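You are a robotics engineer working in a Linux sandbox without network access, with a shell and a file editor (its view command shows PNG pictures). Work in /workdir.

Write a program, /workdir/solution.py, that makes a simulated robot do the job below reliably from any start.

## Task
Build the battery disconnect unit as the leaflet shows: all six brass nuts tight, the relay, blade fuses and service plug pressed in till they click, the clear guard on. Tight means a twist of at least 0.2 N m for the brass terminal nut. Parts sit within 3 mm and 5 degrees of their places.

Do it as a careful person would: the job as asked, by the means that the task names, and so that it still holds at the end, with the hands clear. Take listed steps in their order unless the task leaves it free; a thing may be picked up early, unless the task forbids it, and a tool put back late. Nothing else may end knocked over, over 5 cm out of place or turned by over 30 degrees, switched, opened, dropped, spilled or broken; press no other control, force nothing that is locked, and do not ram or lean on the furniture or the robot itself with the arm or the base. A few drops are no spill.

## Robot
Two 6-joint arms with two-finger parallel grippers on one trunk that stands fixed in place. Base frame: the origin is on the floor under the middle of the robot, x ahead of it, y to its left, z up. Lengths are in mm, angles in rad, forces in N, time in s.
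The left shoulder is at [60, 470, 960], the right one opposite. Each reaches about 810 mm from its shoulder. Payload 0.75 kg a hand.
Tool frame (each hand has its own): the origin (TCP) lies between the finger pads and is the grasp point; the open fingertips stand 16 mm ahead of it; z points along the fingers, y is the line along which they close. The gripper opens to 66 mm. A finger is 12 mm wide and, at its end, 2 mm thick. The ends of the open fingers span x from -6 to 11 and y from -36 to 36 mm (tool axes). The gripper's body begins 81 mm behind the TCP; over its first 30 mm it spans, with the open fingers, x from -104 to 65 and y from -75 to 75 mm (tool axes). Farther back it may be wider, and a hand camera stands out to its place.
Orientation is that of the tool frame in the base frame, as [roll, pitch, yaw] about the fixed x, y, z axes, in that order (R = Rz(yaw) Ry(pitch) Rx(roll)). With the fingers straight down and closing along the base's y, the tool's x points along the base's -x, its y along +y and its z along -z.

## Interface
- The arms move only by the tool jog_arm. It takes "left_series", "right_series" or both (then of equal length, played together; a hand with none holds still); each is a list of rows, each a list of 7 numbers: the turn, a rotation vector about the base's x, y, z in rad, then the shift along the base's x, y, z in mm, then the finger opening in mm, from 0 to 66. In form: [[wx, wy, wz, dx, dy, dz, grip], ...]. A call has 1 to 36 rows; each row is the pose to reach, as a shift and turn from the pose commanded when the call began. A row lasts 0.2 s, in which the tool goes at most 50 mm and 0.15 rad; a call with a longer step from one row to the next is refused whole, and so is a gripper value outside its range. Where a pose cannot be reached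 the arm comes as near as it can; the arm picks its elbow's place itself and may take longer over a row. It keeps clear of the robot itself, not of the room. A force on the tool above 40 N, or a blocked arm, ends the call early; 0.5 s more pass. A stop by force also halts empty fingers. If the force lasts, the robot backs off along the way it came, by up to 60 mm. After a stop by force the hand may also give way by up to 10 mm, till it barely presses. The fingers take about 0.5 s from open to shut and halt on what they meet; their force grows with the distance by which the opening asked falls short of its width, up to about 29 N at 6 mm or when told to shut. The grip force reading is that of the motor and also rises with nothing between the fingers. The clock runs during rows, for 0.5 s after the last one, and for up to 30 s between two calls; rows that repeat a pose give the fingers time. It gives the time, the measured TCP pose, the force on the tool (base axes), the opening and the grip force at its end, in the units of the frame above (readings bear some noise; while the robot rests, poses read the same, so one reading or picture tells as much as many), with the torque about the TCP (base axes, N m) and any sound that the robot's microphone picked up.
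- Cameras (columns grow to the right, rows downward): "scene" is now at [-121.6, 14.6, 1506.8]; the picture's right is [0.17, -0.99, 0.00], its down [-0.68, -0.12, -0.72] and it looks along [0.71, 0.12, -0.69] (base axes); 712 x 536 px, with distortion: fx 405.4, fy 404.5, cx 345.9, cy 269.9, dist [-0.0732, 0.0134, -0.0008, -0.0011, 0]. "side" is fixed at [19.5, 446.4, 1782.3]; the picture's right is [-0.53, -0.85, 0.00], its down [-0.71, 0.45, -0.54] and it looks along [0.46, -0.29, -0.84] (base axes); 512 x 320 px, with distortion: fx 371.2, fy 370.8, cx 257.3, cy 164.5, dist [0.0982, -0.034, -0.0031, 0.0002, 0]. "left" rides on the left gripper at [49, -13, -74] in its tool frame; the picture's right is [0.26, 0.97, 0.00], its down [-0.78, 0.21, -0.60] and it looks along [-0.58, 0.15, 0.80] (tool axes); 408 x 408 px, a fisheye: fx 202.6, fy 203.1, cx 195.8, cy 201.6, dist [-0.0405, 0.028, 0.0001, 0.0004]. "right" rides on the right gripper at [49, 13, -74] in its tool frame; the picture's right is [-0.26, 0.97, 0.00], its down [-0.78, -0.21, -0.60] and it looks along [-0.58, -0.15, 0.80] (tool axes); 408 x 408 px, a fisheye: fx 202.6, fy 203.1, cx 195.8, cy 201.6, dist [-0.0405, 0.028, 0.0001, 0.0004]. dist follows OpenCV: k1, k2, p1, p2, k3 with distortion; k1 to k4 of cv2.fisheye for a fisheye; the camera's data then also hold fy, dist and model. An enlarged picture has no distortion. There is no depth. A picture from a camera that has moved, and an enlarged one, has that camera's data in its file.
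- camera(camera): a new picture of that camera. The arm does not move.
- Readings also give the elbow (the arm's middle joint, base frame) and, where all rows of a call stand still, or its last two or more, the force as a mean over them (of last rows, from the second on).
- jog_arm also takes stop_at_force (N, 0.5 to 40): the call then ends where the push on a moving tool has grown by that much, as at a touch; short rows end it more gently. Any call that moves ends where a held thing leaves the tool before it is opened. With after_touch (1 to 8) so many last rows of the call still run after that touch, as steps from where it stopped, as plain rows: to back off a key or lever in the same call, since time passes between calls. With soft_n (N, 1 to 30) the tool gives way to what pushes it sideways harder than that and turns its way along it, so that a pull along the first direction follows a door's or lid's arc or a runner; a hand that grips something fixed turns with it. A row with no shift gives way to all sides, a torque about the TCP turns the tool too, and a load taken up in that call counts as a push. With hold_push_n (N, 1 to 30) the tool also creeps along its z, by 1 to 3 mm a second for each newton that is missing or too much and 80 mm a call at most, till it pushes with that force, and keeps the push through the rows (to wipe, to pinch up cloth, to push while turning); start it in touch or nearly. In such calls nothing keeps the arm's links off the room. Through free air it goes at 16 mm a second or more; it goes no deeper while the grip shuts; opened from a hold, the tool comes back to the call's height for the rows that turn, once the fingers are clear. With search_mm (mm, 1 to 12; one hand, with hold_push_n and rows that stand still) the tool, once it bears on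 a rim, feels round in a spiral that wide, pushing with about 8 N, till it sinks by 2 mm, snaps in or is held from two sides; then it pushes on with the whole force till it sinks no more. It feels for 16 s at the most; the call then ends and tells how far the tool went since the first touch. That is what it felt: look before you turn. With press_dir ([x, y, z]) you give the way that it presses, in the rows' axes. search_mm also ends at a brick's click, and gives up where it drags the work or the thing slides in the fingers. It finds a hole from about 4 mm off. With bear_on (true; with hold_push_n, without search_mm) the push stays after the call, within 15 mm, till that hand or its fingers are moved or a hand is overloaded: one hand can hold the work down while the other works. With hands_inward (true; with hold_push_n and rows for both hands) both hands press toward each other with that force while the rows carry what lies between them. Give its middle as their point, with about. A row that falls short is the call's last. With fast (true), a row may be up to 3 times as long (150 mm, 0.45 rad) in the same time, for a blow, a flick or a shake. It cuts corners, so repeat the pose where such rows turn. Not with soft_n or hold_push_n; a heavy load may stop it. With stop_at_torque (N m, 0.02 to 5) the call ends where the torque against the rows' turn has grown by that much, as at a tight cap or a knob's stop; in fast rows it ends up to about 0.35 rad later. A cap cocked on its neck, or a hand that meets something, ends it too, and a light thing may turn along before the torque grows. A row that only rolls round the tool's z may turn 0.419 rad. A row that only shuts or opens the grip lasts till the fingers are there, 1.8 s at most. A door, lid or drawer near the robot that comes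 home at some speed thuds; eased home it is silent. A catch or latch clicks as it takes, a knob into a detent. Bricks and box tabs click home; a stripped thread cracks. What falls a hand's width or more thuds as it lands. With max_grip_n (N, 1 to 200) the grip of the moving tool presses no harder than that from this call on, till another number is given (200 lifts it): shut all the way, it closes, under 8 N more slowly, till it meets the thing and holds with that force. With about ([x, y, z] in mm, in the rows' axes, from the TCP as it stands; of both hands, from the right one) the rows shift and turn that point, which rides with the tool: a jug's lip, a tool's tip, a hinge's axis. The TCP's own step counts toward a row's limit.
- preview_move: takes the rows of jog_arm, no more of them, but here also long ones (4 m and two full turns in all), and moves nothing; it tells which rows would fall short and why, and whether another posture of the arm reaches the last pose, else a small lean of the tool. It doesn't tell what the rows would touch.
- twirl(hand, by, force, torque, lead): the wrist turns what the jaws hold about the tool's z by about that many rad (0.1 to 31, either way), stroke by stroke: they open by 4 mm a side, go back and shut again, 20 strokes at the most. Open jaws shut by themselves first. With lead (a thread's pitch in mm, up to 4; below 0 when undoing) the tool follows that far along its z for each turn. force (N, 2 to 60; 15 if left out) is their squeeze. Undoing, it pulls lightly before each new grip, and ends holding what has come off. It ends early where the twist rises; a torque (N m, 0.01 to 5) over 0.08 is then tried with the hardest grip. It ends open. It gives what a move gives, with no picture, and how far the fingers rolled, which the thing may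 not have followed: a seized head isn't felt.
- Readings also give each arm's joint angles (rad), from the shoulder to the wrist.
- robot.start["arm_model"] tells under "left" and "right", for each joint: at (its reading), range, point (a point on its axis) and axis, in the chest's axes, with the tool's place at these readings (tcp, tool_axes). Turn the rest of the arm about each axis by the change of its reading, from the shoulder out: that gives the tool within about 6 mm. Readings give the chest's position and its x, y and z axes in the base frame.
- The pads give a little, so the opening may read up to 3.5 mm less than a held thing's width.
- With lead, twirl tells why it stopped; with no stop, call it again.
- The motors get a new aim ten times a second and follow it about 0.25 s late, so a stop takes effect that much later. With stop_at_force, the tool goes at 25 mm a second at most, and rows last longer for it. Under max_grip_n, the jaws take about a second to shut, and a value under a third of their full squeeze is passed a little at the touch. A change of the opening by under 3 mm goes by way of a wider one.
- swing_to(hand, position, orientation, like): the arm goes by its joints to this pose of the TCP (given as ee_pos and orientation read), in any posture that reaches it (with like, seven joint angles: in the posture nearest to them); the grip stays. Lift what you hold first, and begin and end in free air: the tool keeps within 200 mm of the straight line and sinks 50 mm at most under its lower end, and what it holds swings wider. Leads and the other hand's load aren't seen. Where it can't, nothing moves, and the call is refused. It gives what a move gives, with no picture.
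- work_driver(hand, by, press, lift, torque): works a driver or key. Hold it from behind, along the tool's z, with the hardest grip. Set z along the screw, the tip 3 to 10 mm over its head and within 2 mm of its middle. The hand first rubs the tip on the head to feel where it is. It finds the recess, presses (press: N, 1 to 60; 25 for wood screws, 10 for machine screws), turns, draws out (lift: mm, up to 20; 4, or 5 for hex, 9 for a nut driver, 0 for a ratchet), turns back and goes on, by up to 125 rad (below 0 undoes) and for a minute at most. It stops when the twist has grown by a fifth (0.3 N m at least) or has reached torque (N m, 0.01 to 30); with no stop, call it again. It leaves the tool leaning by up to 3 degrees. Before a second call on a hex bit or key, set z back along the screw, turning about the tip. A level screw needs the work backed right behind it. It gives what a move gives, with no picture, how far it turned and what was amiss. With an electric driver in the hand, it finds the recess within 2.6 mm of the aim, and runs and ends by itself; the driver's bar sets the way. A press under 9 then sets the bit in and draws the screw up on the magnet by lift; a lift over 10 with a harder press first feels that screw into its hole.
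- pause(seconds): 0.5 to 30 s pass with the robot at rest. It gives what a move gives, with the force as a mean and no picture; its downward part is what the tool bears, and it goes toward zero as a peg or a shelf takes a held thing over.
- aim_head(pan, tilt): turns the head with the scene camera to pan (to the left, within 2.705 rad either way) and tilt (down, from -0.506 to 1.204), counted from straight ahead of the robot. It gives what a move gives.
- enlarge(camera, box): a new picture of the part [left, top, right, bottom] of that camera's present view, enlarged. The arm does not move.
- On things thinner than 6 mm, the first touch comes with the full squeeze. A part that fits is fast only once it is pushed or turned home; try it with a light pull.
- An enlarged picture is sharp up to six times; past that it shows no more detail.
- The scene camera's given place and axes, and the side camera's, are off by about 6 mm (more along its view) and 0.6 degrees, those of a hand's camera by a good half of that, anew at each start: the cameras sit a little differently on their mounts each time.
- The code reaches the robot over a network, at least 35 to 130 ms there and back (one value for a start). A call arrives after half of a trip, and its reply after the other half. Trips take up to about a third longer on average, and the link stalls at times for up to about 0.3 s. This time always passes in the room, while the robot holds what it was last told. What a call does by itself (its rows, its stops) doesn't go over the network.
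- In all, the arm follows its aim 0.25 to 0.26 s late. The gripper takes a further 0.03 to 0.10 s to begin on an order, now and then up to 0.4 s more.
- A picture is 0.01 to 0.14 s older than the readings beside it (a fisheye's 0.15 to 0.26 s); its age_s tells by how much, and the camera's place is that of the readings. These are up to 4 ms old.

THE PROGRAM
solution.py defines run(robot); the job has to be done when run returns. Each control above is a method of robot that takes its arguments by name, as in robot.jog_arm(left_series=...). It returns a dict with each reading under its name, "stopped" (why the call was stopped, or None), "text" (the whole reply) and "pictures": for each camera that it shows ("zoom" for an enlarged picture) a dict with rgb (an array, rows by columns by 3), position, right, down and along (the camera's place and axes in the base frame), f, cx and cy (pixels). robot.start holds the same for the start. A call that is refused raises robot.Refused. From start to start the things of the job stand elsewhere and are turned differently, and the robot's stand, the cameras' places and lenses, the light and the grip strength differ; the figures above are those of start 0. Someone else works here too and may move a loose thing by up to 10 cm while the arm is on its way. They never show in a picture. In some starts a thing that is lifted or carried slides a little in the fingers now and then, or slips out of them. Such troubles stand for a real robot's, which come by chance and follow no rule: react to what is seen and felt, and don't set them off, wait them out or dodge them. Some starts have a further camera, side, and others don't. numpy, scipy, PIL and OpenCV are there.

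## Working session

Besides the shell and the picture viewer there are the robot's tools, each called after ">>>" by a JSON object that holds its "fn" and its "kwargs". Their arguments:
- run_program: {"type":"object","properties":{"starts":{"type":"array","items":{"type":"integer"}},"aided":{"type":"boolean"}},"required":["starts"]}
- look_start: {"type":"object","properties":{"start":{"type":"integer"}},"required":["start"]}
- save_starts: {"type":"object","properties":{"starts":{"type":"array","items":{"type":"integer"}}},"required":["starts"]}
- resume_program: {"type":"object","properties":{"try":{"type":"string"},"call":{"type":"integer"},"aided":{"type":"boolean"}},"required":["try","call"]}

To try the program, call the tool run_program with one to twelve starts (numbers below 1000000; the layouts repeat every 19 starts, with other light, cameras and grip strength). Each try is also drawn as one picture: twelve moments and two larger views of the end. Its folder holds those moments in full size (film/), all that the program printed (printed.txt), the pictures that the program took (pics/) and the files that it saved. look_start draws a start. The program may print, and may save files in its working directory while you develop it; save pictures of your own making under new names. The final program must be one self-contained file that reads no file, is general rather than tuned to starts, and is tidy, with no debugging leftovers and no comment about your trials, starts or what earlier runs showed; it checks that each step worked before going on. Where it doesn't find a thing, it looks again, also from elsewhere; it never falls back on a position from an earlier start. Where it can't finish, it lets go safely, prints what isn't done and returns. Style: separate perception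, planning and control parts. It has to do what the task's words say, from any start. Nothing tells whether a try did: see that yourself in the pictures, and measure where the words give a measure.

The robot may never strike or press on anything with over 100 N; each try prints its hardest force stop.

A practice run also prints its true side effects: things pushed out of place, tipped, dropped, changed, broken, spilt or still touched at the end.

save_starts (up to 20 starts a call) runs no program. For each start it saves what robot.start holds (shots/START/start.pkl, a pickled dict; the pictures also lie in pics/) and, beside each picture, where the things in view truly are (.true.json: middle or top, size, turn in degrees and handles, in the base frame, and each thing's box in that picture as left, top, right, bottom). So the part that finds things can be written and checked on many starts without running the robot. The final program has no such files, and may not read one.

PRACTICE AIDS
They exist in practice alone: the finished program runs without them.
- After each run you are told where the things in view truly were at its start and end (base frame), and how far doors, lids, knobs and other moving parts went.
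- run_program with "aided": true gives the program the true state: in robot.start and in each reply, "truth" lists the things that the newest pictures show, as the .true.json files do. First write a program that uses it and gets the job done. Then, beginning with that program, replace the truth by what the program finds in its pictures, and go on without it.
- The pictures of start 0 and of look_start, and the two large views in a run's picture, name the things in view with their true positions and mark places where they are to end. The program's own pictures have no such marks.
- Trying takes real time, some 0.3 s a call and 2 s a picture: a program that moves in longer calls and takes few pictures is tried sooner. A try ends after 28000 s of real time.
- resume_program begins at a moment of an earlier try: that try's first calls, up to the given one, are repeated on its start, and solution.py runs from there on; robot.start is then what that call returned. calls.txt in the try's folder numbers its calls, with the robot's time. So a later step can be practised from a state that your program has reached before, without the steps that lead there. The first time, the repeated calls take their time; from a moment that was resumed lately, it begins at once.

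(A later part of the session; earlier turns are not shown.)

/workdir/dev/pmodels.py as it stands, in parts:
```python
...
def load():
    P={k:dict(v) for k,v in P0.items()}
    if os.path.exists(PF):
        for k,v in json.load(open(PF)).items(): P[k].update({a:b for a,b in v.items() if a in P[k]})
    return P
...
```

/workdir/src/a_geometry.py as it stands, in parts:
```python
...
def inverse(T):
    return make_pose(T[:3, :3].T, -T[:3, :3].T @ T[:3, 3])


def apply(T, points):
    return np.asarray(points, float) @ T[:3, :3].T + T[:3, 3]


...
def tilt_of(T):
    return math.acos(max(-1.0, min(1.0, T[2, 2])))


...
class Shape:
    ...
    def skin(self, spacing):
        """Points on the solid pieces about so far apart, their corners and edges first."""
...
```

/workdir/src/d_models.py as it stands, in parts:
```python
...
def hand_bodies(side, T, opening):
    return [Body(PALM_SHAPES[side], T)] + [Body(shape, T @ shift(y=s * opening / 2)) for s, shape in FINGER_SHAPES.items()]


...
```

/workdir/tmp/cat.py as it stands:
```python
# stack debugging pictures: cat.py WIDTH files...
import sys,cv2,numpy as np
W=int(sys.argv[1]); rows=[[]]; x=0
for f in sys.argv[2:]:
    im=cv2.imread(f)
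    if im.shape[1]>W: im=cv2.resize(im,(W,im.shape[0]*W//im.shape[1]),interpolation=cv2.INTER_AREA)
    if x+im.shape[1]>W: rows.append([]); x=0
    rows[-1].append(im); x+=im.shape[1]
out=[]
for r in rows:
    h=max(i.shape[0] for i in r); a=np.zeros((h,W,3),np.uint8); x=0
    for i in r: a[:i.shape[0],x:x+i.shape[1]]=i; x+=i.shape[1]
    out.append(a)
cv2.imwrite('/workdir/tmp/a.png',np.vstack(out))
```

>>> {"fn": "run_program", "kwargs": {"starts": [4]}}

```text
start 4: the program ran to its end; ended at 41 s after 448 calls; force stops 0; side effects: none; picture: runs/030_start4/film.png
truly, at the start (base frame, mm): disconnect unit chassis middle [492.0, -28.0, 778.0], turned -90.0 degrees; contactor middle [603.0, -262.0, 773.0], turned -90.0 degrees; contactor middle [705.0, -361.0, 765.0], turned -53.0 degrees; main fuse middle [528.0, -262.0, 764.0], turned -90.0 degrees; current sensor middle [361.0, -455.0, 759.0], turned -179.0 degrees; barrier plate middle [469.0, 280.0, 780.0], turned -90.0 degrees; precharge resistor middle [351.0, -80.0, 749.0], turned 98.0 degrees; clear touch guard middle [656.0, 312.0, 795.0], turned 156.0 degrees; brass terminal nut middle [310.0, 168.0, 749.0], turned 11.0 degrees; brass terminal nut middle [426.0, 182.0, 756.0], turned 160.0 degrees; brass terminal nut middle [294.0, 246.0, 748.0], turned 121.0 degrees; brass terminal nut middle [319.0, 16.0, 748.0], turned 157.0 degrees; brass terminal nut middle [301.0, 335.0, 752.0], turned 92.0 degrees; brass terminal nut middle [523.0, 172.0, 756.0], turned -82.0 degrees; precharge relay middle [373.0, -295.0, 763.0], turned 52.0 degrees; yellow blade fuse middle [532.0, -494.0, 744.0], turned 129.0 degrees
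truly, at the end (base frame, mm): disconnect unit chassis middle [492.0, -28.0, 778.0], turned -90.0 degrees; contactor middle [603.0, -262.0, 773.0], turned -90.0 degrees; contactor middle [705.0, -361.0, 765.0], turned -53.0 degrees; main fuse middle [528.0, -262.0, 764.0], turned -90.0 degrees; current sensor middle [361.0, -455.0, 759.0], turned -179.0 degrees; barrier plate middle [469.0, 280.0, 780.0], turned -90.0 degrees; precharge resistor middle [351.0, -80.0, 749.0], turned 98.0 degrees; clear touch guard middle [656.0, 312.0, 795.0], turned 156.0 degrees; brass terminal nut middle [310.0, 168.0, 749.0], turned 11.0 degrees; brass terminal nut middle [426.0, 182.0, 756.0], turned 160.0 degrees; brass terminal nut middle [294.0, 246.0, 748.0], turned 121.0 degrees; brass terminal nut middle [319.0, 16.0, 748.0], turned 157.0 degrees; brass terminal nut middle [301.0, 335.0, 752.0], turned 92.0 degrees; brass terminal nut middle [523.0, 172.0, 756.0], turned -82.0 degrees; precharge relay middle [373.0, -295.0, 763.0], turned 52.0 degrees; yellow blade fuse middle [532.0, -494.0, 744.0], turned 129.0 degrees
Counter({'every row is in reach': 208, "the arm would meet the robot's body": 173, 'joint 6 at its end (1 is at the shoulder)': 56, "the arm can't take that pose from this posture": 1, 'the arm is stretched': 1, 'joint 2 at its end (1 is at the shoulder)': 1})
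```

```bash
cd /workdir; cat > tmp/k1.py <<'E'
from rig import *
import re
out=pickle.load(open('runs/030_start4/probe.pkl','rb'))
free=[];hit=[]
for side,Ts,t in out:
    m=re.search(r'\(row (\d+): ([^;]*); short by ([\d.]+) mm',t)
    if not m: free.append((side,Ts[-1])); continue
    k=int(m[1])-5
    if 'body' in m[2]:
        if k>0: hit.append((side,Ts[k],float(m[3]))); free.append((side,Ts[k-1]))
    elif 'joint 6' in m[2]: print(m[1],end=' ')
print(len(free),len(hit))
pickle.dump((free,hit),open('tmp/keep.pkl','wb'))
def pts(side,T):
    return np.vstack([apply(b.pose,b.shape.points) for b in hand_bodies(side,T,40)])
rows=[]
for side,T,d in hit:
    P=pts(side,T); 
    k=P[:,0].argmin()
    rows.append((T[2,3],T[0,3],T[1,3],180-tilt_of(T)/DEG,d,*P[k],*apply(inverse(T),P[k])))
for r in sorted(rows)[::3]: print(np.round(r).astype(int))
E
./py tmp/k1.py
```

```text
5 5 5 5 4 5 5 5 4 4 5 5 5 5 5 5 5 5 5 5 5 5 5 5 5 4 5 5 5 4 5 5 5 5 5 5 5 5 5 5 5 5 4 5 5 5 4 4 5 5 5 5 5 4 5 5 381 173
[ 750  208 -273   14    7  114 -302  841 -104  -23  -81]
[750 216   7  42   7 170  51 839 -20  76 -76]
[ 750  232 -179   53    5  171 -253  802   20   76  -76]
[ 750  240 -214    9   10  164 -207  829   20   76  -76]
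[ 750  240  -44    3    7  164   25  837 -104   23  -81]
[750 240  32  34   6 169  57 829  20 -76 -76]
[750 240 341  18   3 169 360 814  66 -26 -66]
[ 750  248  552   46    6  156  722  891   34   32 -235]
[ 750  256   -2   11    6  151   45  873 -104   23 -130]
[ 750  264   56   22    6  142   18  952   34  -32 -235]
[ 750  280  -20   49    9  175   97  809 -104   23 -130]
[ 750  288  341   50   10  129  245  902   34   32 -235]
[ 750  304 -380   48    4  127 -278  875   34   32 -235]
[ 760  216 -617   42    9  159 -577  827   66   26  -66]
[ 760  224 -186   27    5  164 -222  827   66   26  -66]
[760 232 466  38   8 163 388 816  66   0 -98]
[ 760  240 -553    0    9  165 -579  858   20  -76  -98]
[760 240 379  27   7 169 424 830  20  76 -76]
[ 760  248  625   41    5  165  564  845 -104  -23  -81]
[760 256 291  44   7 170 361 820 -20  76 -98]
[ 760  272 -148   39    6  112 -116  935   34  -32 -235]
[ 760  280  239   31    6  120  265  936   34  -32 -235]
[ 760  296  141   54    6  120   30  879   34   32 -235]
[ 760  312  340   41    6  158  246  917  -34  -32 -235]
[ 760  328 -193   53    6  116 -156  864   34   32 -235]
[ 780  216 -174   40    6  174 -267  819   20  -76  -76]
[ 780  224 -326   51   10  165 -408  821   20  -76  -76]
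[780 224  66  18  11 162 128 846  20  76 -76]
[ 780  232 -171   10    7  160 -181  861   20   76  -76]
[ 780  240 -329   13   10  135 -354  860 -104  -23  -81]
[ 780  256 -315   29    5  158 -217  976   34   32 -235]
[ 780  256  134   39    7  106   55  949   34   32 -235]
[780 264 285  14   7 164 287 857  20  76 -98]
[ 780  288 -211   35    6  128 -182  956   34   32 -235]
[ 780  304 -468   23    5  170 -448  879 -104   23 -130]
[ 800  200 -137   11   10  138 -140  870   66    0  -66]
[ 800  216  -75   10    4   90  -83  911 -104   23 -130]
[ 800  224 -228   22   10   79 -203  882 -104   23 -130]
[800 224 135  12   6 158 147 887 -20  76 -76]
[ 800  232 -352    4    8  150 -352  896  -20   76  -98]
[ 800  232  162   18    5  130  157  934 -104  -23 -130]
[ 800  240 -313   13    9  146 -333  881   20  -76  -98]
[800 248 111  15   3 158  68 876  20 -76 -98]
[ 800  272   27   40   10  104  -43  955   34  -32 -235]
[ 800  288  -24   35    3  131  -92  968   34   32 -235]
[ 800  312  160   51    7  110   96  912  -34  -32 -235]
[830 192  41  55   9 162  99 897  66   0 -66]
[ 830  200 -141   32    4   43 -129  889 -104  -23 -130]
[ 830  208 -298   32   10   63 -242 1012   34  -32 -235]
[830 208 -46   2   9 143 -89 907  20 -76 -76]
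[830 208  67  47   7 164 100 905  66   0 -66]
[830 208 639  37   8 149 585 905 -20  76 -76]
[ 830  216 -207   32    4  158 -235  918  -20   76  -76]
[830 216 310   1   3 145 273 927  20 -76 -98]
[830 224  58  55   6 151 119 883 -20  76 -76]
[ 830  232  -29   19    5  117  -34 1040   34   32 -235]
[ 830  232  610   49    9  158  500  843 -104  -23  -81]
[ 830  288  161   53   10   76  134  939   34  -32 -235]
```

```bash
cd /workdir; cat > tmp/k2.py <<'E'
from rig import *
from scipy.optimize import least_squares
free,hit=pickle.load(open('tmp/keep.pkl','rb'))
def pts(side,T):
    return np.vstack([apply(T,PALM_SHAPES[side].skin(8.0))]+[apply(b.pose,b.shape.points) for b in hand_bodies(side,T,40)[1:]])
H=[(pts(s,T),T,d,s) for s,T,d in hit]; F=[pts(s,T) for s,T in free]
def dist(P,p):
    dx=P[:,0]-p[0]; dz=np.maximum(P[:,2]-p[2],p[1]-P[:,2])
    return np.where((dx>0)&(dz>0),np.hypot(dx,dz),np.maximum(dx,dz))
def res(p): return np.array([dist(P+(d-4,0,0),p).min()-p[3] for P,T,d,s in H])
for p0 in ([150,800,860,20],[170,800,880,0]):
    r=least_squares(res,p0,loss='soft_l1',f_scale=3,diff_step=1e-3); e=res(r.x); print(r.x,np.percentile(e,[0,2,10,25,50,75,90,98,100]))
p=r.x
for (P,T,d,s),x in zip(H,e):
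    if abs(x)>6:
        k=dist(P,p).argmin(); print(s,'%.0f'%x,d,T[:3,3].round(),P[k].round(),apply(inverse(T),P[k]).round())
print(np.percentile([dist(P,p).min()-p[3] for P in F],[0,2,10,25,50]))
E
./py tmp/k2.py
```

```text
[274.   934.83 802.24  66.47] [-0.17 -0.17 -0.16 -0.14 -0.11  0.    0.21  1.29  3.57]
[246.42 854.35 877.78 -11.36] [-0.35 -0.35 -0.34 -0.31 -0.23 -0.04  0.86  2.66  4.71]
[-0.35 -0.35 -0.32 -0.25  0.06]
```

```bash
cd /workdir; cat > tmp/k2.py <<'E'
from rig import *
from scipy.optimize import least_squares
free,hit=pickle.load(open('tmp/keep.pkl','rb'))
def pts(side,T):
    return np.vstack([apply(T,PALM_SHAPES[side].skin(8.0))]+[apply(b.pose,b.shape.points) for b in hand_bodies(side,T,40)[1:]])
H=[(pts(s,T),T,d,s) for s,T,d in hit]; F=[pts(s,T) for s,T in free]
def dist(P,p):
    dx=P[:,0]-p[0]; dz=np.maximum(P[:,2]-p[2],p[1]-P[:,2])
    return np.where((dx>0)&(dz>0),np.hypot(dx,dz),np.maximum(dx,dz))
for m in (30,45):
  def res(p): return np.array([dist(P+(d-4,0,0),p).min()-m for P,T,d,s in H])
  r=least_squares(res,[170-m,800,830],loss='soft_l1',f_scale=3,diff_step=1e-3); e=res(r.x); print(m,r.x,np.percentile(e,[0,2,10,25,50,75,90,98,100]))
p=r.x
for (P,T,d,s),x in zip(H,e):
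    if abs(x)>7:
        k=dist(P,p).argmin(); print(s,'%.0f'%x,d,T[:3,3].round(),P[k].round(),apply(inverse(T),P[k]).round())
print(np.percentile([dist(P,p).min()-m for P in F],[0,2,10,25,50]))
E
./py tmp/k2.py
```

```text
30 [288.36 901.4  841.65] [-0.13 -0.12 -0.12 -0.11 -0.08  0.01  0.25  0.87  1.5 ]
45 [308.8  867.79 779.98] [-1.09 -1.09 -1.08 -1.06 -0.95  0.95  7.17 12.56 16.96]
left 13 6.0 [216. 158. 800.] [174. 192. 838.] [ 23.  47. -40.]
left 17 10.0 [200.  81. 870.] [200.  82. 842.] [  8. -21.  16.]
left 7 10.0 [208. 293. 830.] [230. 283. 816.] [ 8. 22. 16.]
left 9 11.0 [192. 294. 800.] [223. 341. 834.] [-23.  47. -40.]
left 8 3.0 [216. 310. 830.] [227. 331. 814.] [ 9. 22. 16.]
left 12 10.0 [224. 186. 800.] [208. 238. 837.] [ 23. -47. -40.]
left 7 6.0 [216. 339. 830.] [235. 327. 815.] [-2. 22. 16.]
left 9 10.0 [232. 263. 800.] [176. 271. 834.] [ 23.  47. -40.]
left 8 7.0 [200. 588. 830.] [222. 580. 814.] [ 8. 21. 16.]
left 13 4.0 [232. 151. 800.] [281. 173. 838.] [ 23.  47. -40.]
right 8 7.0 [ 192. -346.  830.] [ 199. -367.  815.] [ -3. -22.  16.]
right 7 4.0 [216. -75. 800.] [ 178. -118.  832.] [-23.  47. -40.]
right 8 9.0 [208. -46. 830.] [217. -24. 814.] [ 8. 22. 16.]
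right 11 4.0 [ 200. -164.  800.] [ 179. -215.  836.] [ 23. -47. -40.]
right 9 7.0 [ 216. -331.  830.] [ 238. -332.  814.] [ -2. -21.  16.]
right 8 5.0 [ 192. -291.  830.] [ 191. -313.  814.] [ -3. -22.  16.]
right 11 10.0 [ 248. -549.  800.] [ 258. -495.  836.] [-23. -47. -40.]
right 11 3.0 [ 232. -557.  800.] [ 279. -528.  836.] [ 23.  47. -40.]
right 13 8.0 [ 232. -352.  800.] [ 179. -344.  838.] [-23.  47. -40.]
[-1.09 -1.09 -1.07 -1.01  0.96]
```

```bash
cd /workdir; cat >> tmp/k2.py <<'E'
print('----')
def res(p): return np.array([dist(P+(d-4,0,0),(p[0],p[1],p[1]+p[2])).min()-20 for P,T,d,s in H])
r=least_squares(res,[150,820,30],bounds=([100,700,0],[175,900,200]),loss='soft_l1',f_scale=3,diff_step=1e-3); e=res(r.x); print(r.x,np.percentile(e,[0,2,10,25,50,75,90,98,100]))
p=(r.x[0],r.x[1],r.x[1]+r.x[2])
for (P,T,d,s),x in zip(H,e):
    if abs(x)>7:
        k=dist(P,p).argmin(); print(s,'%.0f'%x,d,T[:3,3].round(),P[k].round(),apply(inverse(T),P[k]).round())
print(np.percentile([dist(P,p).min()-20 for P in F],[0,2,10,25,50]))
E
./py tmp/k2.py | sed -n '/----/,$p'
```

```text
----
[153.54 816.62  14.33] [-27.12 -25.34 -10.99  -5.08  -0.8    6.4   11.83  20.61  32.48]
left -9 3.0 [272. 354. 760.] [162. 342. 809.] [ 66. -26. -98.]
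left 14 3.0 [224. 267. 830.] [167. 267. 862.] [ 23. -47. -40.]
left -11 8.0 [240. 239. 750.] [158. 171. 831.] [-104.  -23.  -81.]
left -8 6.0 [264.  56. 750.] [164.  36. 815.] [ 66. -26. -98.]
left 11 6.0 [312. 340. 760.] [176. 259. 798.] [ -94.  -23. -130.]
left -27 5.0 [232. 604. 760.] [144. 636. 824.] [ 30.  48. -98.]
left -9 8.0 [256.  26. 760.] [161.  47. 831.] [ 66. -26. -98.]
left 7 9.0 [280. -20. 750.] [175.  97. 809.] [-104.   23. -130.]
left -8 8.0 [232. 615. 760.] [151. 650. 843.] [-87.  23. -81.]
left -8 10.0 [296.  83. 750.] [158.  69. 835.] [  34.   32. -155.]
left -18 3.0 [232. 166. 800.] [145. 160. 833.] [ 66.   0. -66.]
left -12 7.0 [216. 293. 780.] [146. 312. 839.] [ 66.   0. -66.]
left -27 6.0 [216. 620. 780.] [146. 611. 824.] [ 47. -17. -66.]
left -10 3.0 [224. 285. 780.] [145. 375. 841.] [-104.  -23.  -81.]
left 11 6.0 [224.  81. 780.] [183. 103. 827.] [ 23. -47. -40.]
left -9 3.0 [256. -15. 780.] [139. -32. 842.] [-104.  -23.  -81.]
left -9 6.0 [296. 141. 760.] [161.  69. 837.] [  34.   32. -164.]
left 16 10.0 [208. 293. 830.] [156. 312. 866.] [-23. -47. -40.]
left 14 10.0 [208. 113. 830.] [181. 111. 827.] [-2. 22. 16.]
left 14 8.0 [208. 639. 830.] [183. 643. 819.] [-2. 22. 16.]
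left 8 4.0 [232. 122. 830.] [173. 143. 851.] [ 23. -47. -40.]
left 8 5.0 [232. 162. 800.] [166. 230. 855.] [-20. -76. -76.]
left 12 5.0 [216. 239. 830.] [164. 266. 860.] [ 23.  47. -40.]
left 20 3.0 [216. 310. 830.] [165. 295. 869.] [ 23. -47. -40.]
left 32 8.0 [224. 611. 830.] [157. 518. 883.] [-94.  23. -81.]
left 8 10.0 [224. 186. 800.] [175. 206. 839.] [-23. -47. -40.]
left 22 6.0 [216. 339. 830.] [195. 341. 814.] [ -2. -22.  16.]
left -12 7.0 [256. 134. 780.] [159.  78. 817.] [ 66.   0. -98.]
left 12 7.0 [200. 588. 830.] [182. 600. 814.] [ -2. -22.  16.]
left -12 10.0 [272. 131. 800.] [156. 134. 833.] [ 66. -26. -98.]
left -12 9.0 [320. 151. 750.] [154. 143. 837.] [ -34.  -32. -182.]
left 12 4.0 [232. 151. 800.] [184. 136. 842.] [-23. -47. -40.]
left 12 6.0 [224. 135. 800.] [180. 152. 846.] [-23.  47. -40.]
right -14 9.0 [ 272. -222.  830.] [ 155. -251.  830.] [ 66.  26. -98.]
right -10 4.0 [ 304. -380.  750.] [ 162. -301.  836.] [  34.   32. -178.]
right 15 5.0 [ 208. -162.  830.] [ 188. -147.  821.] [ -3. -22.  16.]
right -22 7.0 [ 208. -273.  750.] [ 144. -339.  829.] [-87.  23. -81.]
right 10 7.0 [ 192. -346.  830.] [ 180. -327.  813.] [ 8. 22. 16.]
right 13 8.0 [ 208. -625.  830.] [ 152. -616.  864.] [-23. -47. -40.]
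right 18 9.0 [208. -46. 830.] [186. -55. 814.] [  8. -21.  16.]
right 21 7.0 [ 216. -331.  830.] [ 193. -336.  814.] [ 9. 22. 16.]
right -13 4.0 [ 256. -425.  760.] [ 150. -400.  838.] [-104.   23.  -81.]
right -16 10.0 [ 224. -228.  800.] [ 110. -167.  835.] [-104.  -23.  -81.]
right -27 4.0 [ 224. -633.  760.] [ 137. -664.  824.] [ 15. -53. -98.]
right -7 5.0 [ 256. -633.  750.] [ 165. -669.  821.] [ 66.  26. -98.]
right -21 5.0 [ 200. -177.  830.] [ 122. -119.  830.] [ 66.  26. -66.]
right 10 9.0 [ 312. -454.  760.] [ 179. -463.  836.] [-104.  -23. -111.]
right 13 6.0 [ 200. -610.  830.] [ 184. -595.  813.] [ 8. 21. 16.]
right 18 4.0 [ 216. -207.  830.] [ 191. -200.  822.] [-2. 21. 16.]
right 9 6.0 [ 272. -418.  780.] [ 164. -438.  857.] [-104.   23.  -81.]
right -15 6.0 [ 328. -193.  760.] [ 154. -162.  835.] [  34.   32. -186.]
right 13 5.0 [224. -48. 830.] [168. -31. 860.] [-23.  47. -40.]
right 8 6.0 [ 304. -505.  800.] [ 179. -586.  838.] [-104.  -23. -111.]
right -23 9.0 [232.  17. 800.] [139.  25. 828.] [ 66.  26. -66.]
right 8 9.0 [ 240. -313.  800.] [ 176. -307.  844.] [ 31. -48. -53.]
right 8 5.0 [ 192. -291.  830.] [ 181. -311.  814.] [  8. -22.  16.]
right -27 3.0 [ 256. -634.  750.] [ 143. -672.  824.] [  -8.  -32. -136.]
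right -10 5.0 [ 216. -294.  750.] [ 163. -313.  824.] [ 66.  -0. -66.]
right -8 11.0 [248. -73. 830.] [ 149. -118.  842.] [-20.  76. -76.]
right -13 6.0 [256.  -2. 750.] [158.  51. 825.] [-104.   23.  -81.]
right 14 6.0 [ 216. -232.  830.] [ 170. -267.  860.] [-23. -47. -40.]
right 26 10.0 [ 248. -549.  800.] [ 160. -486.  876.] [-104.    8.  -81.]
right 11 3.0 [ 232. -557.  800.] [ 185. -530.  838.] [ 23. -47. -40.]
right 10 8.0 [ 232. -352.  800.] [ 179. -344.  838.] [-23.  47. -40.]
right -8 6.0 [ 256. -337.  800.] [ 163. -290.  834.] [ 66.  -0. -88.]
right -9 5.0 [ 224. -186.  760.] [ 164. -222.  827.] [ 66.  26. -66.]
right -9 4.0 [ 200. -141.  830.] [  70. -169.  842.] [-104.   23.  -81.]
right 11 7.0 [ 232. -171.  780.] [ 181. -195.  834.] [ 31.  48. -53.]
right 13 10.0 [208. -31. 830.] [181. -29. 825.] [  9. -22.  16.]
right 11 8.0 [208. -10. 830.] [175. -64. 848.] [-23.  47. -40.]
right 9 5.0 [ 304. -468.  780.] [ 181. -454.  839.] [-104.   16.  -89.]
right 8 9.0 [232. -30. 780.] [178. -42. 833.] [-27.  48. -53.]
right -10 9.0 [ 216. -617.  760.] [ 159. -577.  827.] [ 66.  26. -66.]
right -9 7.0 [208.  -1. 750.] [161. -37. 822.] [ 66.   0. -66.]
[-27.08 -22.29  -4.02   4.2   14.72]
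```

```bash
cd /workdir
./py tmp/cat.py 1500 runs/028_start6/f039* runs/028_start6/f040* runs/028_start6/f068* runs/028_start6/f043* runs/028_start4/f069* runs/028_start4/f072* runs/028_start6/f047* runs/028_start4/f052*
```

```text
(no output)
```

View /workdir/tmp/a.png

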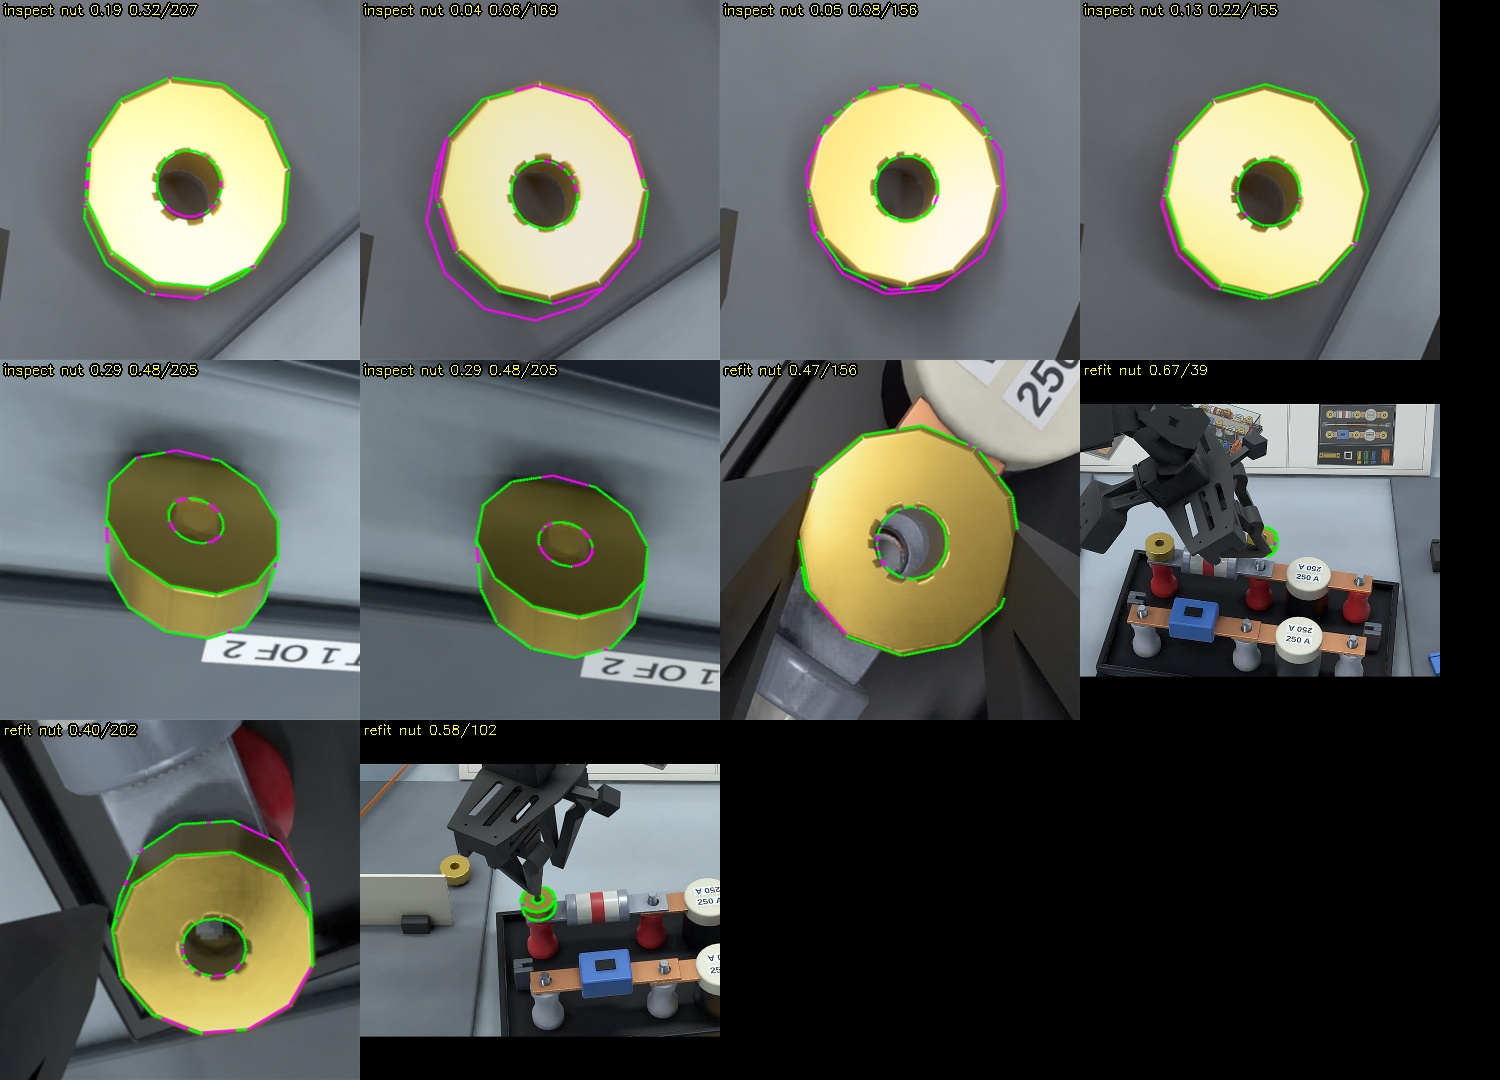

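```bash
cd /workdir; cat src/c_fitting.py
```

```text
from a_geometry import *  # build: drop

# ----------------------------------------------------------------------------
# Perception: fitting shapes to the edges in pictures
# ----------------------------------------------------------------------------

LOG_COLOURS = np.log(np.array(list(COLOURS.values()), float) + 12)
PROFILE = 12    # an edge is sought this many steps to either side
PEAKS = 4       # candidates kept for each edge point


class Picture:
    """A picture with its lens. Its camera rides on a frame, at the pose 'mount' in it."""

    def __init__(self, shot, frame=None, mount=None):
        self.rgb = np.asarray(shot["rgb"])
        self.size = np.array(self.rgb.shape[1::-1])
        self.focal = np.array([shot["f"], shot.get("fy", shot["f"])], float)
        self.centre = np.array([shot["cx"], shot["cy"]], float) - 0.5
        self.model = shot.get("model")
        self.dist = np.asarray(shot.get("dist", np.zeros(5)), float)
        self.frame = frame or Frame(self.stated_pose(shot))
        self.mount = np.eye(4) if mount is None else mount
        self._blurred = {}

    @staticmethod
    def stated_pose(shot):
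        u, _, v = np.linalg.svd(np.array([shot["right"], shot["down"], shot["along"]], float).T)
        return make_pose(u @ v, shot["position"])

    @property
    def pose(self):
        return self.frame.pose @ self.mount

    def project(self, points):
        """Pixels of points in the base frame."""
        p = apply(inverse(self.pose), points)
        if self.model == "fisheye":
            r = np.maximum(np.hypot(p[..., 0], p[..., 1]), 1e-9)
            a = np.arctan2(r, p[..., 2])
            xy = p[..., :2] * (a * np.polyval(np.r_[self.dist[::-1], 1], a * a) / r)[..., None]
        else:
            xy = p[..., :2] / np.maximum(p[..., 2:], 1.0)
            if self.model:
                k1, k2, p1, p2, k3 = self.dist
                x, y = xy[..., 0], xy[..., 1]
                r2 = np.minimum(x * x + y * y, 2.0)
                k = 1 + r2 * (k1 + r2 * (k2 + r2 * k3))
                xy = np.stack([x * k + 2 * p1 * x * y + p2 * (r2 + 2 * x * x), y * k + p1 * (r2 + 2 * y * y) + 2 * p2 * x * y], -1)
        return xy * self.focal + self.centre

    def rays(self, pixels):
        """Directions, in the base frame, of the rays through pixels."""
        xy = (np.asarray(pixels, float).reshape(-1, 2) - self.centre) / self.focal
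        if self.model == "fisheye":
            r = np.maximum(np.linalg.norm(xy, axis=1), 1e-9)
            a = r
            for _ in range(6):
                a = r / np.polyval(np.r_[self.dist[::-1], 1], a * a)
            d = np.c_[xy * (np.sin(a) / r)[:, None], np.cos(a)]
        else:
            if self.model:
                xy = cv2.undistortPoints(xy[:, None], np.eye(3), self.dist)[:, 0]
            d = unit(np.c_[xy, np.ones(len(xy))])
        return d @ self.pose[:3, :3].T

    def on_level(self, pixels, z):
        """Where the rays through pixels meet the height z."""
        d, origin = self.rays(pixels), self.pose[:3, 3]
        return origin + d * ((z - origin[2]) / np.minimum(d[:, 2], -1e-3))[:, None]

    def contains(self, pixels, margin=0.0):
        inside = ((pixels > margin) & (pixels < self.size - 1 - margin)).all(-1)
        if self.model == "fisheye":
            inside &= np.linalg.norm((pixels - self.centre) / self.focal, axis=-1) < 0.95
        return inside

    def sample(self, pixels, step=1):
        """Colours at pixels (rows x columns x 2), smoothed to suit samples that lie step apart."""
        if step not in self._blurred:
            self._blurred[step] = cv2.GaussianBlur(self.rgb, (0, 0), 0.5 * step) if step > 1 else self.rgb
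        return cv2.remap(self._blurred[step], pixels.astype(np.float32), None, cv2.INTER_LINEAR,
                         borderMode=cv2.BORDER_REPLICATE).astype(np.float32)


class Edges:
    """Points on the visible edges of one body in one picture, and the picture's edges near each."""

    def __init__(self, picture, body, scene, step, most=400):
        self.picture, self.body, self.step = picture, body, step
        self._choose(scene, most)
        self.count = len(self.local)
        if self.count:
            self._search()

    def _choose(self, scene, most):
        picture, shape, T = self.picture, self.body.shape, self.body.pose
        eye = picture.pose[:3, 3]
        ends = shape.points[shape.edge_ends]
        sight = unit(apply(inverse(T), eye) - ends.mean(1))
        facing = np.einsum("ekj,ej->ek", shape.edge_normals, sight)
        edge = np.flatnonzero(((facing[:, 0] > 0) != (facing[:, 1] > 0)) | (shape.edge_sharp & (facing.max(1) > 0.05)))
        # Long edges are cut up, so that only what lies in the picture uses up samples.
        cuts = np.ceil(np.linalg.norm(ends[edge, 1] - ends[edge, 0], axis=1) / 12).astype(int)
        start = (np.arange(cuts.sum()) - np.repeat(np.cumsum(cuts) - cuts, cuts)) / np.repeat(cuts, cuts)
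        edge, width = np.repeat(edge, cuts), 1 / np.repeat(cuts, cuts)
        way = ends[edge, 1] - ends[edge, 0]
        a = picture.project(apply(T, ends[edge, 0] + way * start[:, None]))
        b = picture.project(apply(T, ends[edge, 0] + way * (start + width)[:, None]))
        length = np.linalg.norm(b - a, axis=1) * picture.contains((a + b) / 2)
        length *= np.where(width < 0.2, 0.5, 1.0)
        total = np.cumsum(length)
        count = int(min(1.5 * most, total[-1] / (2.5 * self.step))) if len(total) else 0
        self.local = np.zeros((0, 3))
        if count < 1:
            return
        at = (np.arange(count) + 0.5) * total[-1] / count
        k = np.searchsorted(total, at)
        share = start[k] + width[k] * (1 - (total[k] - at) / length[k])
        edge, tangent = edge[k], unit(b[k] - a[k])
        local = ends[edge, 0] + way[k] * share[:, None]
        pixels = picture.project(apply(T, local))
        normal = np.c_[-tangent[:, 1], tangent[:, 0]]
        lifted = apply(T, local + 0.15 * unit(shape.edge_normals[edge].sum(1))) - eye
        beside = np.vstack([pixels - 1.5 * self.step * normal, pixels + 1.5 * self.step * normal])
        far, material, _ = cast_rays(scene, eye, np.vstack([unit(lifted), picture.rays(beside)]))
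        distance = np.linalg.norm(lifted, axis=1)
        sides = material[count:].reshape(2, count)
        keep = (far[:count] > distance - 0.3) & picture.contains(pixels, 4 * self.step)
        keep &= (sides != MATERIAL["black"]).any(0)
        keep &= ~((sides == MATERIAL["finger"]) & (far[count:].reshape(2, count) < distance)).any(0)
        self.edge, self.share, self.local = edge[keep], share[keep], local[keep]
        self.pixels, self.normal, self.sides = pixels[keep], normal[keep], sides[:, keep]
        self.noise = np.hypot(0.35 * self.step, 0.12 * picture.focal[0] / distance[keep])

    def _search(self):
        reach = PROFILE + 3
        line = self.pixels[:, None] + np.arange(-reach, reach + 1)[None, :, None] * self.step * self.normal[:, None]
        along = (self.normal[:, ::-1] * (1, -1) * self.step)[:, None]
        colour = sum(self.picture.sample(line + k * along, self.step) for k in (-1, 0, 1)) / 3
        slope = np.linalg.norm(colour[:, 2:] - colour[:, :-2], axis=2)
        before, here, after = slope[:, 1:-3], slope[:, 2:-2], slope[:, 3:-1]
        logs = np.log(colour + 12)
        change = (logs[:, 4:-2] + logs[:, 5:-1] - logs[:, 2:-4] - logs[:, 1:-5]) / 2
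        seen_light = change.mean(2)
        seen_hue = change - seen_light[..., None]
        wanted = LOG_COLOURS[self.sides[1]] - LOG_COLOURS[self.sides[0]]
        light = wanted.mean(1)
        hue = wanted - light[:, None]
        light = np.sign(light) * np.clip(np.abs(light) - 0.45, 0, 0.6)
        size = np.hypot(light, np.linalg.norm(hue, axis=1))
        known = (size > 0.2) & (self.sides != MATERIAL["hole"]).all(0)
        signed = (seen_light * light[:, None] + np.einsum("npk,nk->np", seen_hue, hue)) / np.maximum(size, 1e-6)[:, None]
        strength = np.maximum(np.where(known[:, None], signed, np.linalg.norm(change, axis=2) * 0.6) - 0.03, 0)
        self.worth = np.where(known, 1.0, 0.5)
        score = strength / (strength + 0.15) * here / (here + 6) * ((here > before) & (here >= after))
        score *= self.picture.contains(line[:, 3:-3], 2)
        best = np.argsort(-score, axis=1)[:, :PEAKS]
        fine = 0.5 * (after - before) / np.maximum(2 * here - before - after, 1e-6)
        self.offsets = (best - PROFILE + np.clip(np.take_along_axis(fine, best, 1), -0.5, 0.5)) * self.step
        self.scores = np.take_along_axis(score, best, 1)

    def moved(self):
        """How far each point has gone along its normal since it was chosen, in pixels."""
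        return ((self.picture.project(apply(self.body.pose, self.local)) - self.pixels) * self.normal).sum(1)

    def gradients(self):
        """The points in the base frame, and the pixels that each goes along its normal for each mm."""
        points = apply(self.body.pose, self.local)
        pixels = self.picture.project(points[None] + 0.1 * np.vstack([np.zeros(3), np.eye(3)])[:, None])
        return points, (((pixels[1:] - pixels[0]) * self.normal).sum(2) / 0.1).T

    def match(self, moved, width):
        """For each point, the miss to its likeliest candidate, and how well that one fits (0 to 1)."""
        miss = self.offsets - moved[:, None]
        fit = self.scores * np.exp(-0.5 * (miss / (width * self.noise[:, None])) ** 2)
        best = fit.argmax(1)[:, None]
        return np.take_along_axis(miss, best, 1)[:, 0], np.take_along_axis(fit, best, 1)[:, 0]

    def support(self):
        """The worth of the points that lie on an edge of the picture, and the worth of all of them."""
        if not self.count:
            return 0.0, 0.0
        return float(self.match(self.moved(), 2.0)[1] @ self.worth), float(self.worth.sum())


class Fit:
    """Moves the free frames (bodies, cameras) till the bodies' edges lie on those of the pictures."""

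    SHARE = 0.25    # neighbouring edge points err alike, so each counts as a part of a measurement

    def __init__(self, pairs, free, scene, most=400):
        """pairs: (picture, body); scene: the bodies that may hide edges, or a function that gives them for a picture."""
        self.pairs, self.free, self.most = pairs, free, most
        self.scene = scene if callable(scene) else lambda picture: scene
        self.edges = []
        self.prior = np.zeros((6 * len(free),) * 2)
        for k, frame in enumerate(free):
            self.prior[6 * k:6 * k + 6, 6 * k:6 * k + 6] = frame.weight

    def run(self, steps=(2, 1), search=False, at=None):
        """steps: how coarsely each round looks, in pixels, or in mm at the point 'at'."""
        for k, step in enumerate(steps):
            pixels = {p: step if at is None else max(1, round(step * p.focal[0] / norm(at - p.pose[:3, 3]))) for p, _ in self.pairs}
            self.edges = [e for e in (Edges(p, b, self.scene(p), pixels[p], self.most) for p, b in self.pairs) if e.count]
            if not self.edges:
                break
            searched = search and k == 0
            if searched:
                self._search()
            self._descend((5, 3, 2) if searched else (12, 8, 5, 3, 2) if k == 0 else (6, 4, 2.5, 2))
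        return self

    def quality(self, body=None, picture=None):
        """The share of edge points that were found, and how many there are."""
        chosen = [e.support() for e in self.edges if body in (None, e.body) and picture in (None, e.picture)]
        found, total = np.sum(chosen, 0) if chosen else (0, 0)
        return found / max(total, 1e-6), total

    def _jacobian(self, edges):
        points, g = edges.gradients()
        J = np.zeros((edges.count, len(self.prior)))
        for k, frame in enumerate(self.free):
            sign = (frame is edges.body) - (frame is edges.picture.frame)
            if sign:
                J[:, 6 * k:6 * k + 6] = sign * np.c_[g, np.cross(points - frame.pose[:3, 3], g)]
        return J

    def _strain(self):
        return np.concatenate([difference(f.belief, f.pose) for f in self.free])

    def _move(self, step):
        for k, frame in enumerate(self.free):
            frame.pose = nudge(frame.pose, step[6 * k:6 * k + 6])

    def _search(self, tries=500):
        """Draws poses from the belief, and narrows down on those under which most edges are found."""
        random = np.random.default_rng(0)
        J = np.vstack([self._jacobian(e) / e.step for e in self.edges])
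        offsets = np.vstack([e.offsets / e.step for e in self.edges])
        scores = np.vstack([e.scores * e.worth[:, None] for e in self.edges])
        some = np.linspace(0, len(J) - 1, min(len(J), 250)).astype(int)
        J, offsets, scores = J[some], offsets[some], scores[some]
        grid = np.arange(-2 * PROFILE - 4, 2 * PROFILE + 5) / 2
        root = np.linalg.cholesky(np.linalg.inv(self.prior))
        strain, parents = self._strain(), np.zeros((1, len(root)))
        for spread, width in ((1.0, 2.0), (0.5, 1.5), (0.25, 1.0), (0.12, 0.8)):
            table = (scores[:, None] * np.exp(-0.5 * ((offsets[:, None] - grid[None, :, None]) / width) ** 2)).max(2)
            steps = parents[random.integers(len(parents), size=tries)] + spread * random.standard_normal((tries, len(root))) @ root.T
            steps = np.vstack([parents, steps])
            cell = np.clip(np.rint(2 * (steps @ J.T - grid[0])).astype(int), 0, len(grid) - 1)
            merit = table[np.arange(len(J)), cell].mean(1) - 0.003 * (((steps - strain) @ self.prior) * (steps - strain)).sum(1)
            parents = steps[np.argsort(-merit)[:12]]
        self._move(parents[0])

    def _descend(self, widths):
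        jacobians = [self._jacobian(e) for e in self.edges]
        moved = [e.moved() for e in self.edges]
        strain, step = self._strain(), np.zeros(len(self.prior))
        for width in np.repeat(widths, 2):
            H, b = self.prior.copy(), self.prior @ (strain - step)
            for edges, J, start in zip(self.edges, jacobians, moved):
                miss, fit = edges.match(start + J @ step, width)
                w = self.SHARE * edges.worth * fit / (edges.noise * max(1, width / 3)) ** 2
                H += (J * w[:, None]).T @ J
                b += J.T @ (w * miss)
            step += np.linalg.solve(H, b)
        self._move(step)
        covariance = np.linalg.inv(H)
        for k, frame in enumerate(self.free):
            frame.covariance = covariance[6 * k:6 * k + 6, 6 * k:6 * k + 6]
```

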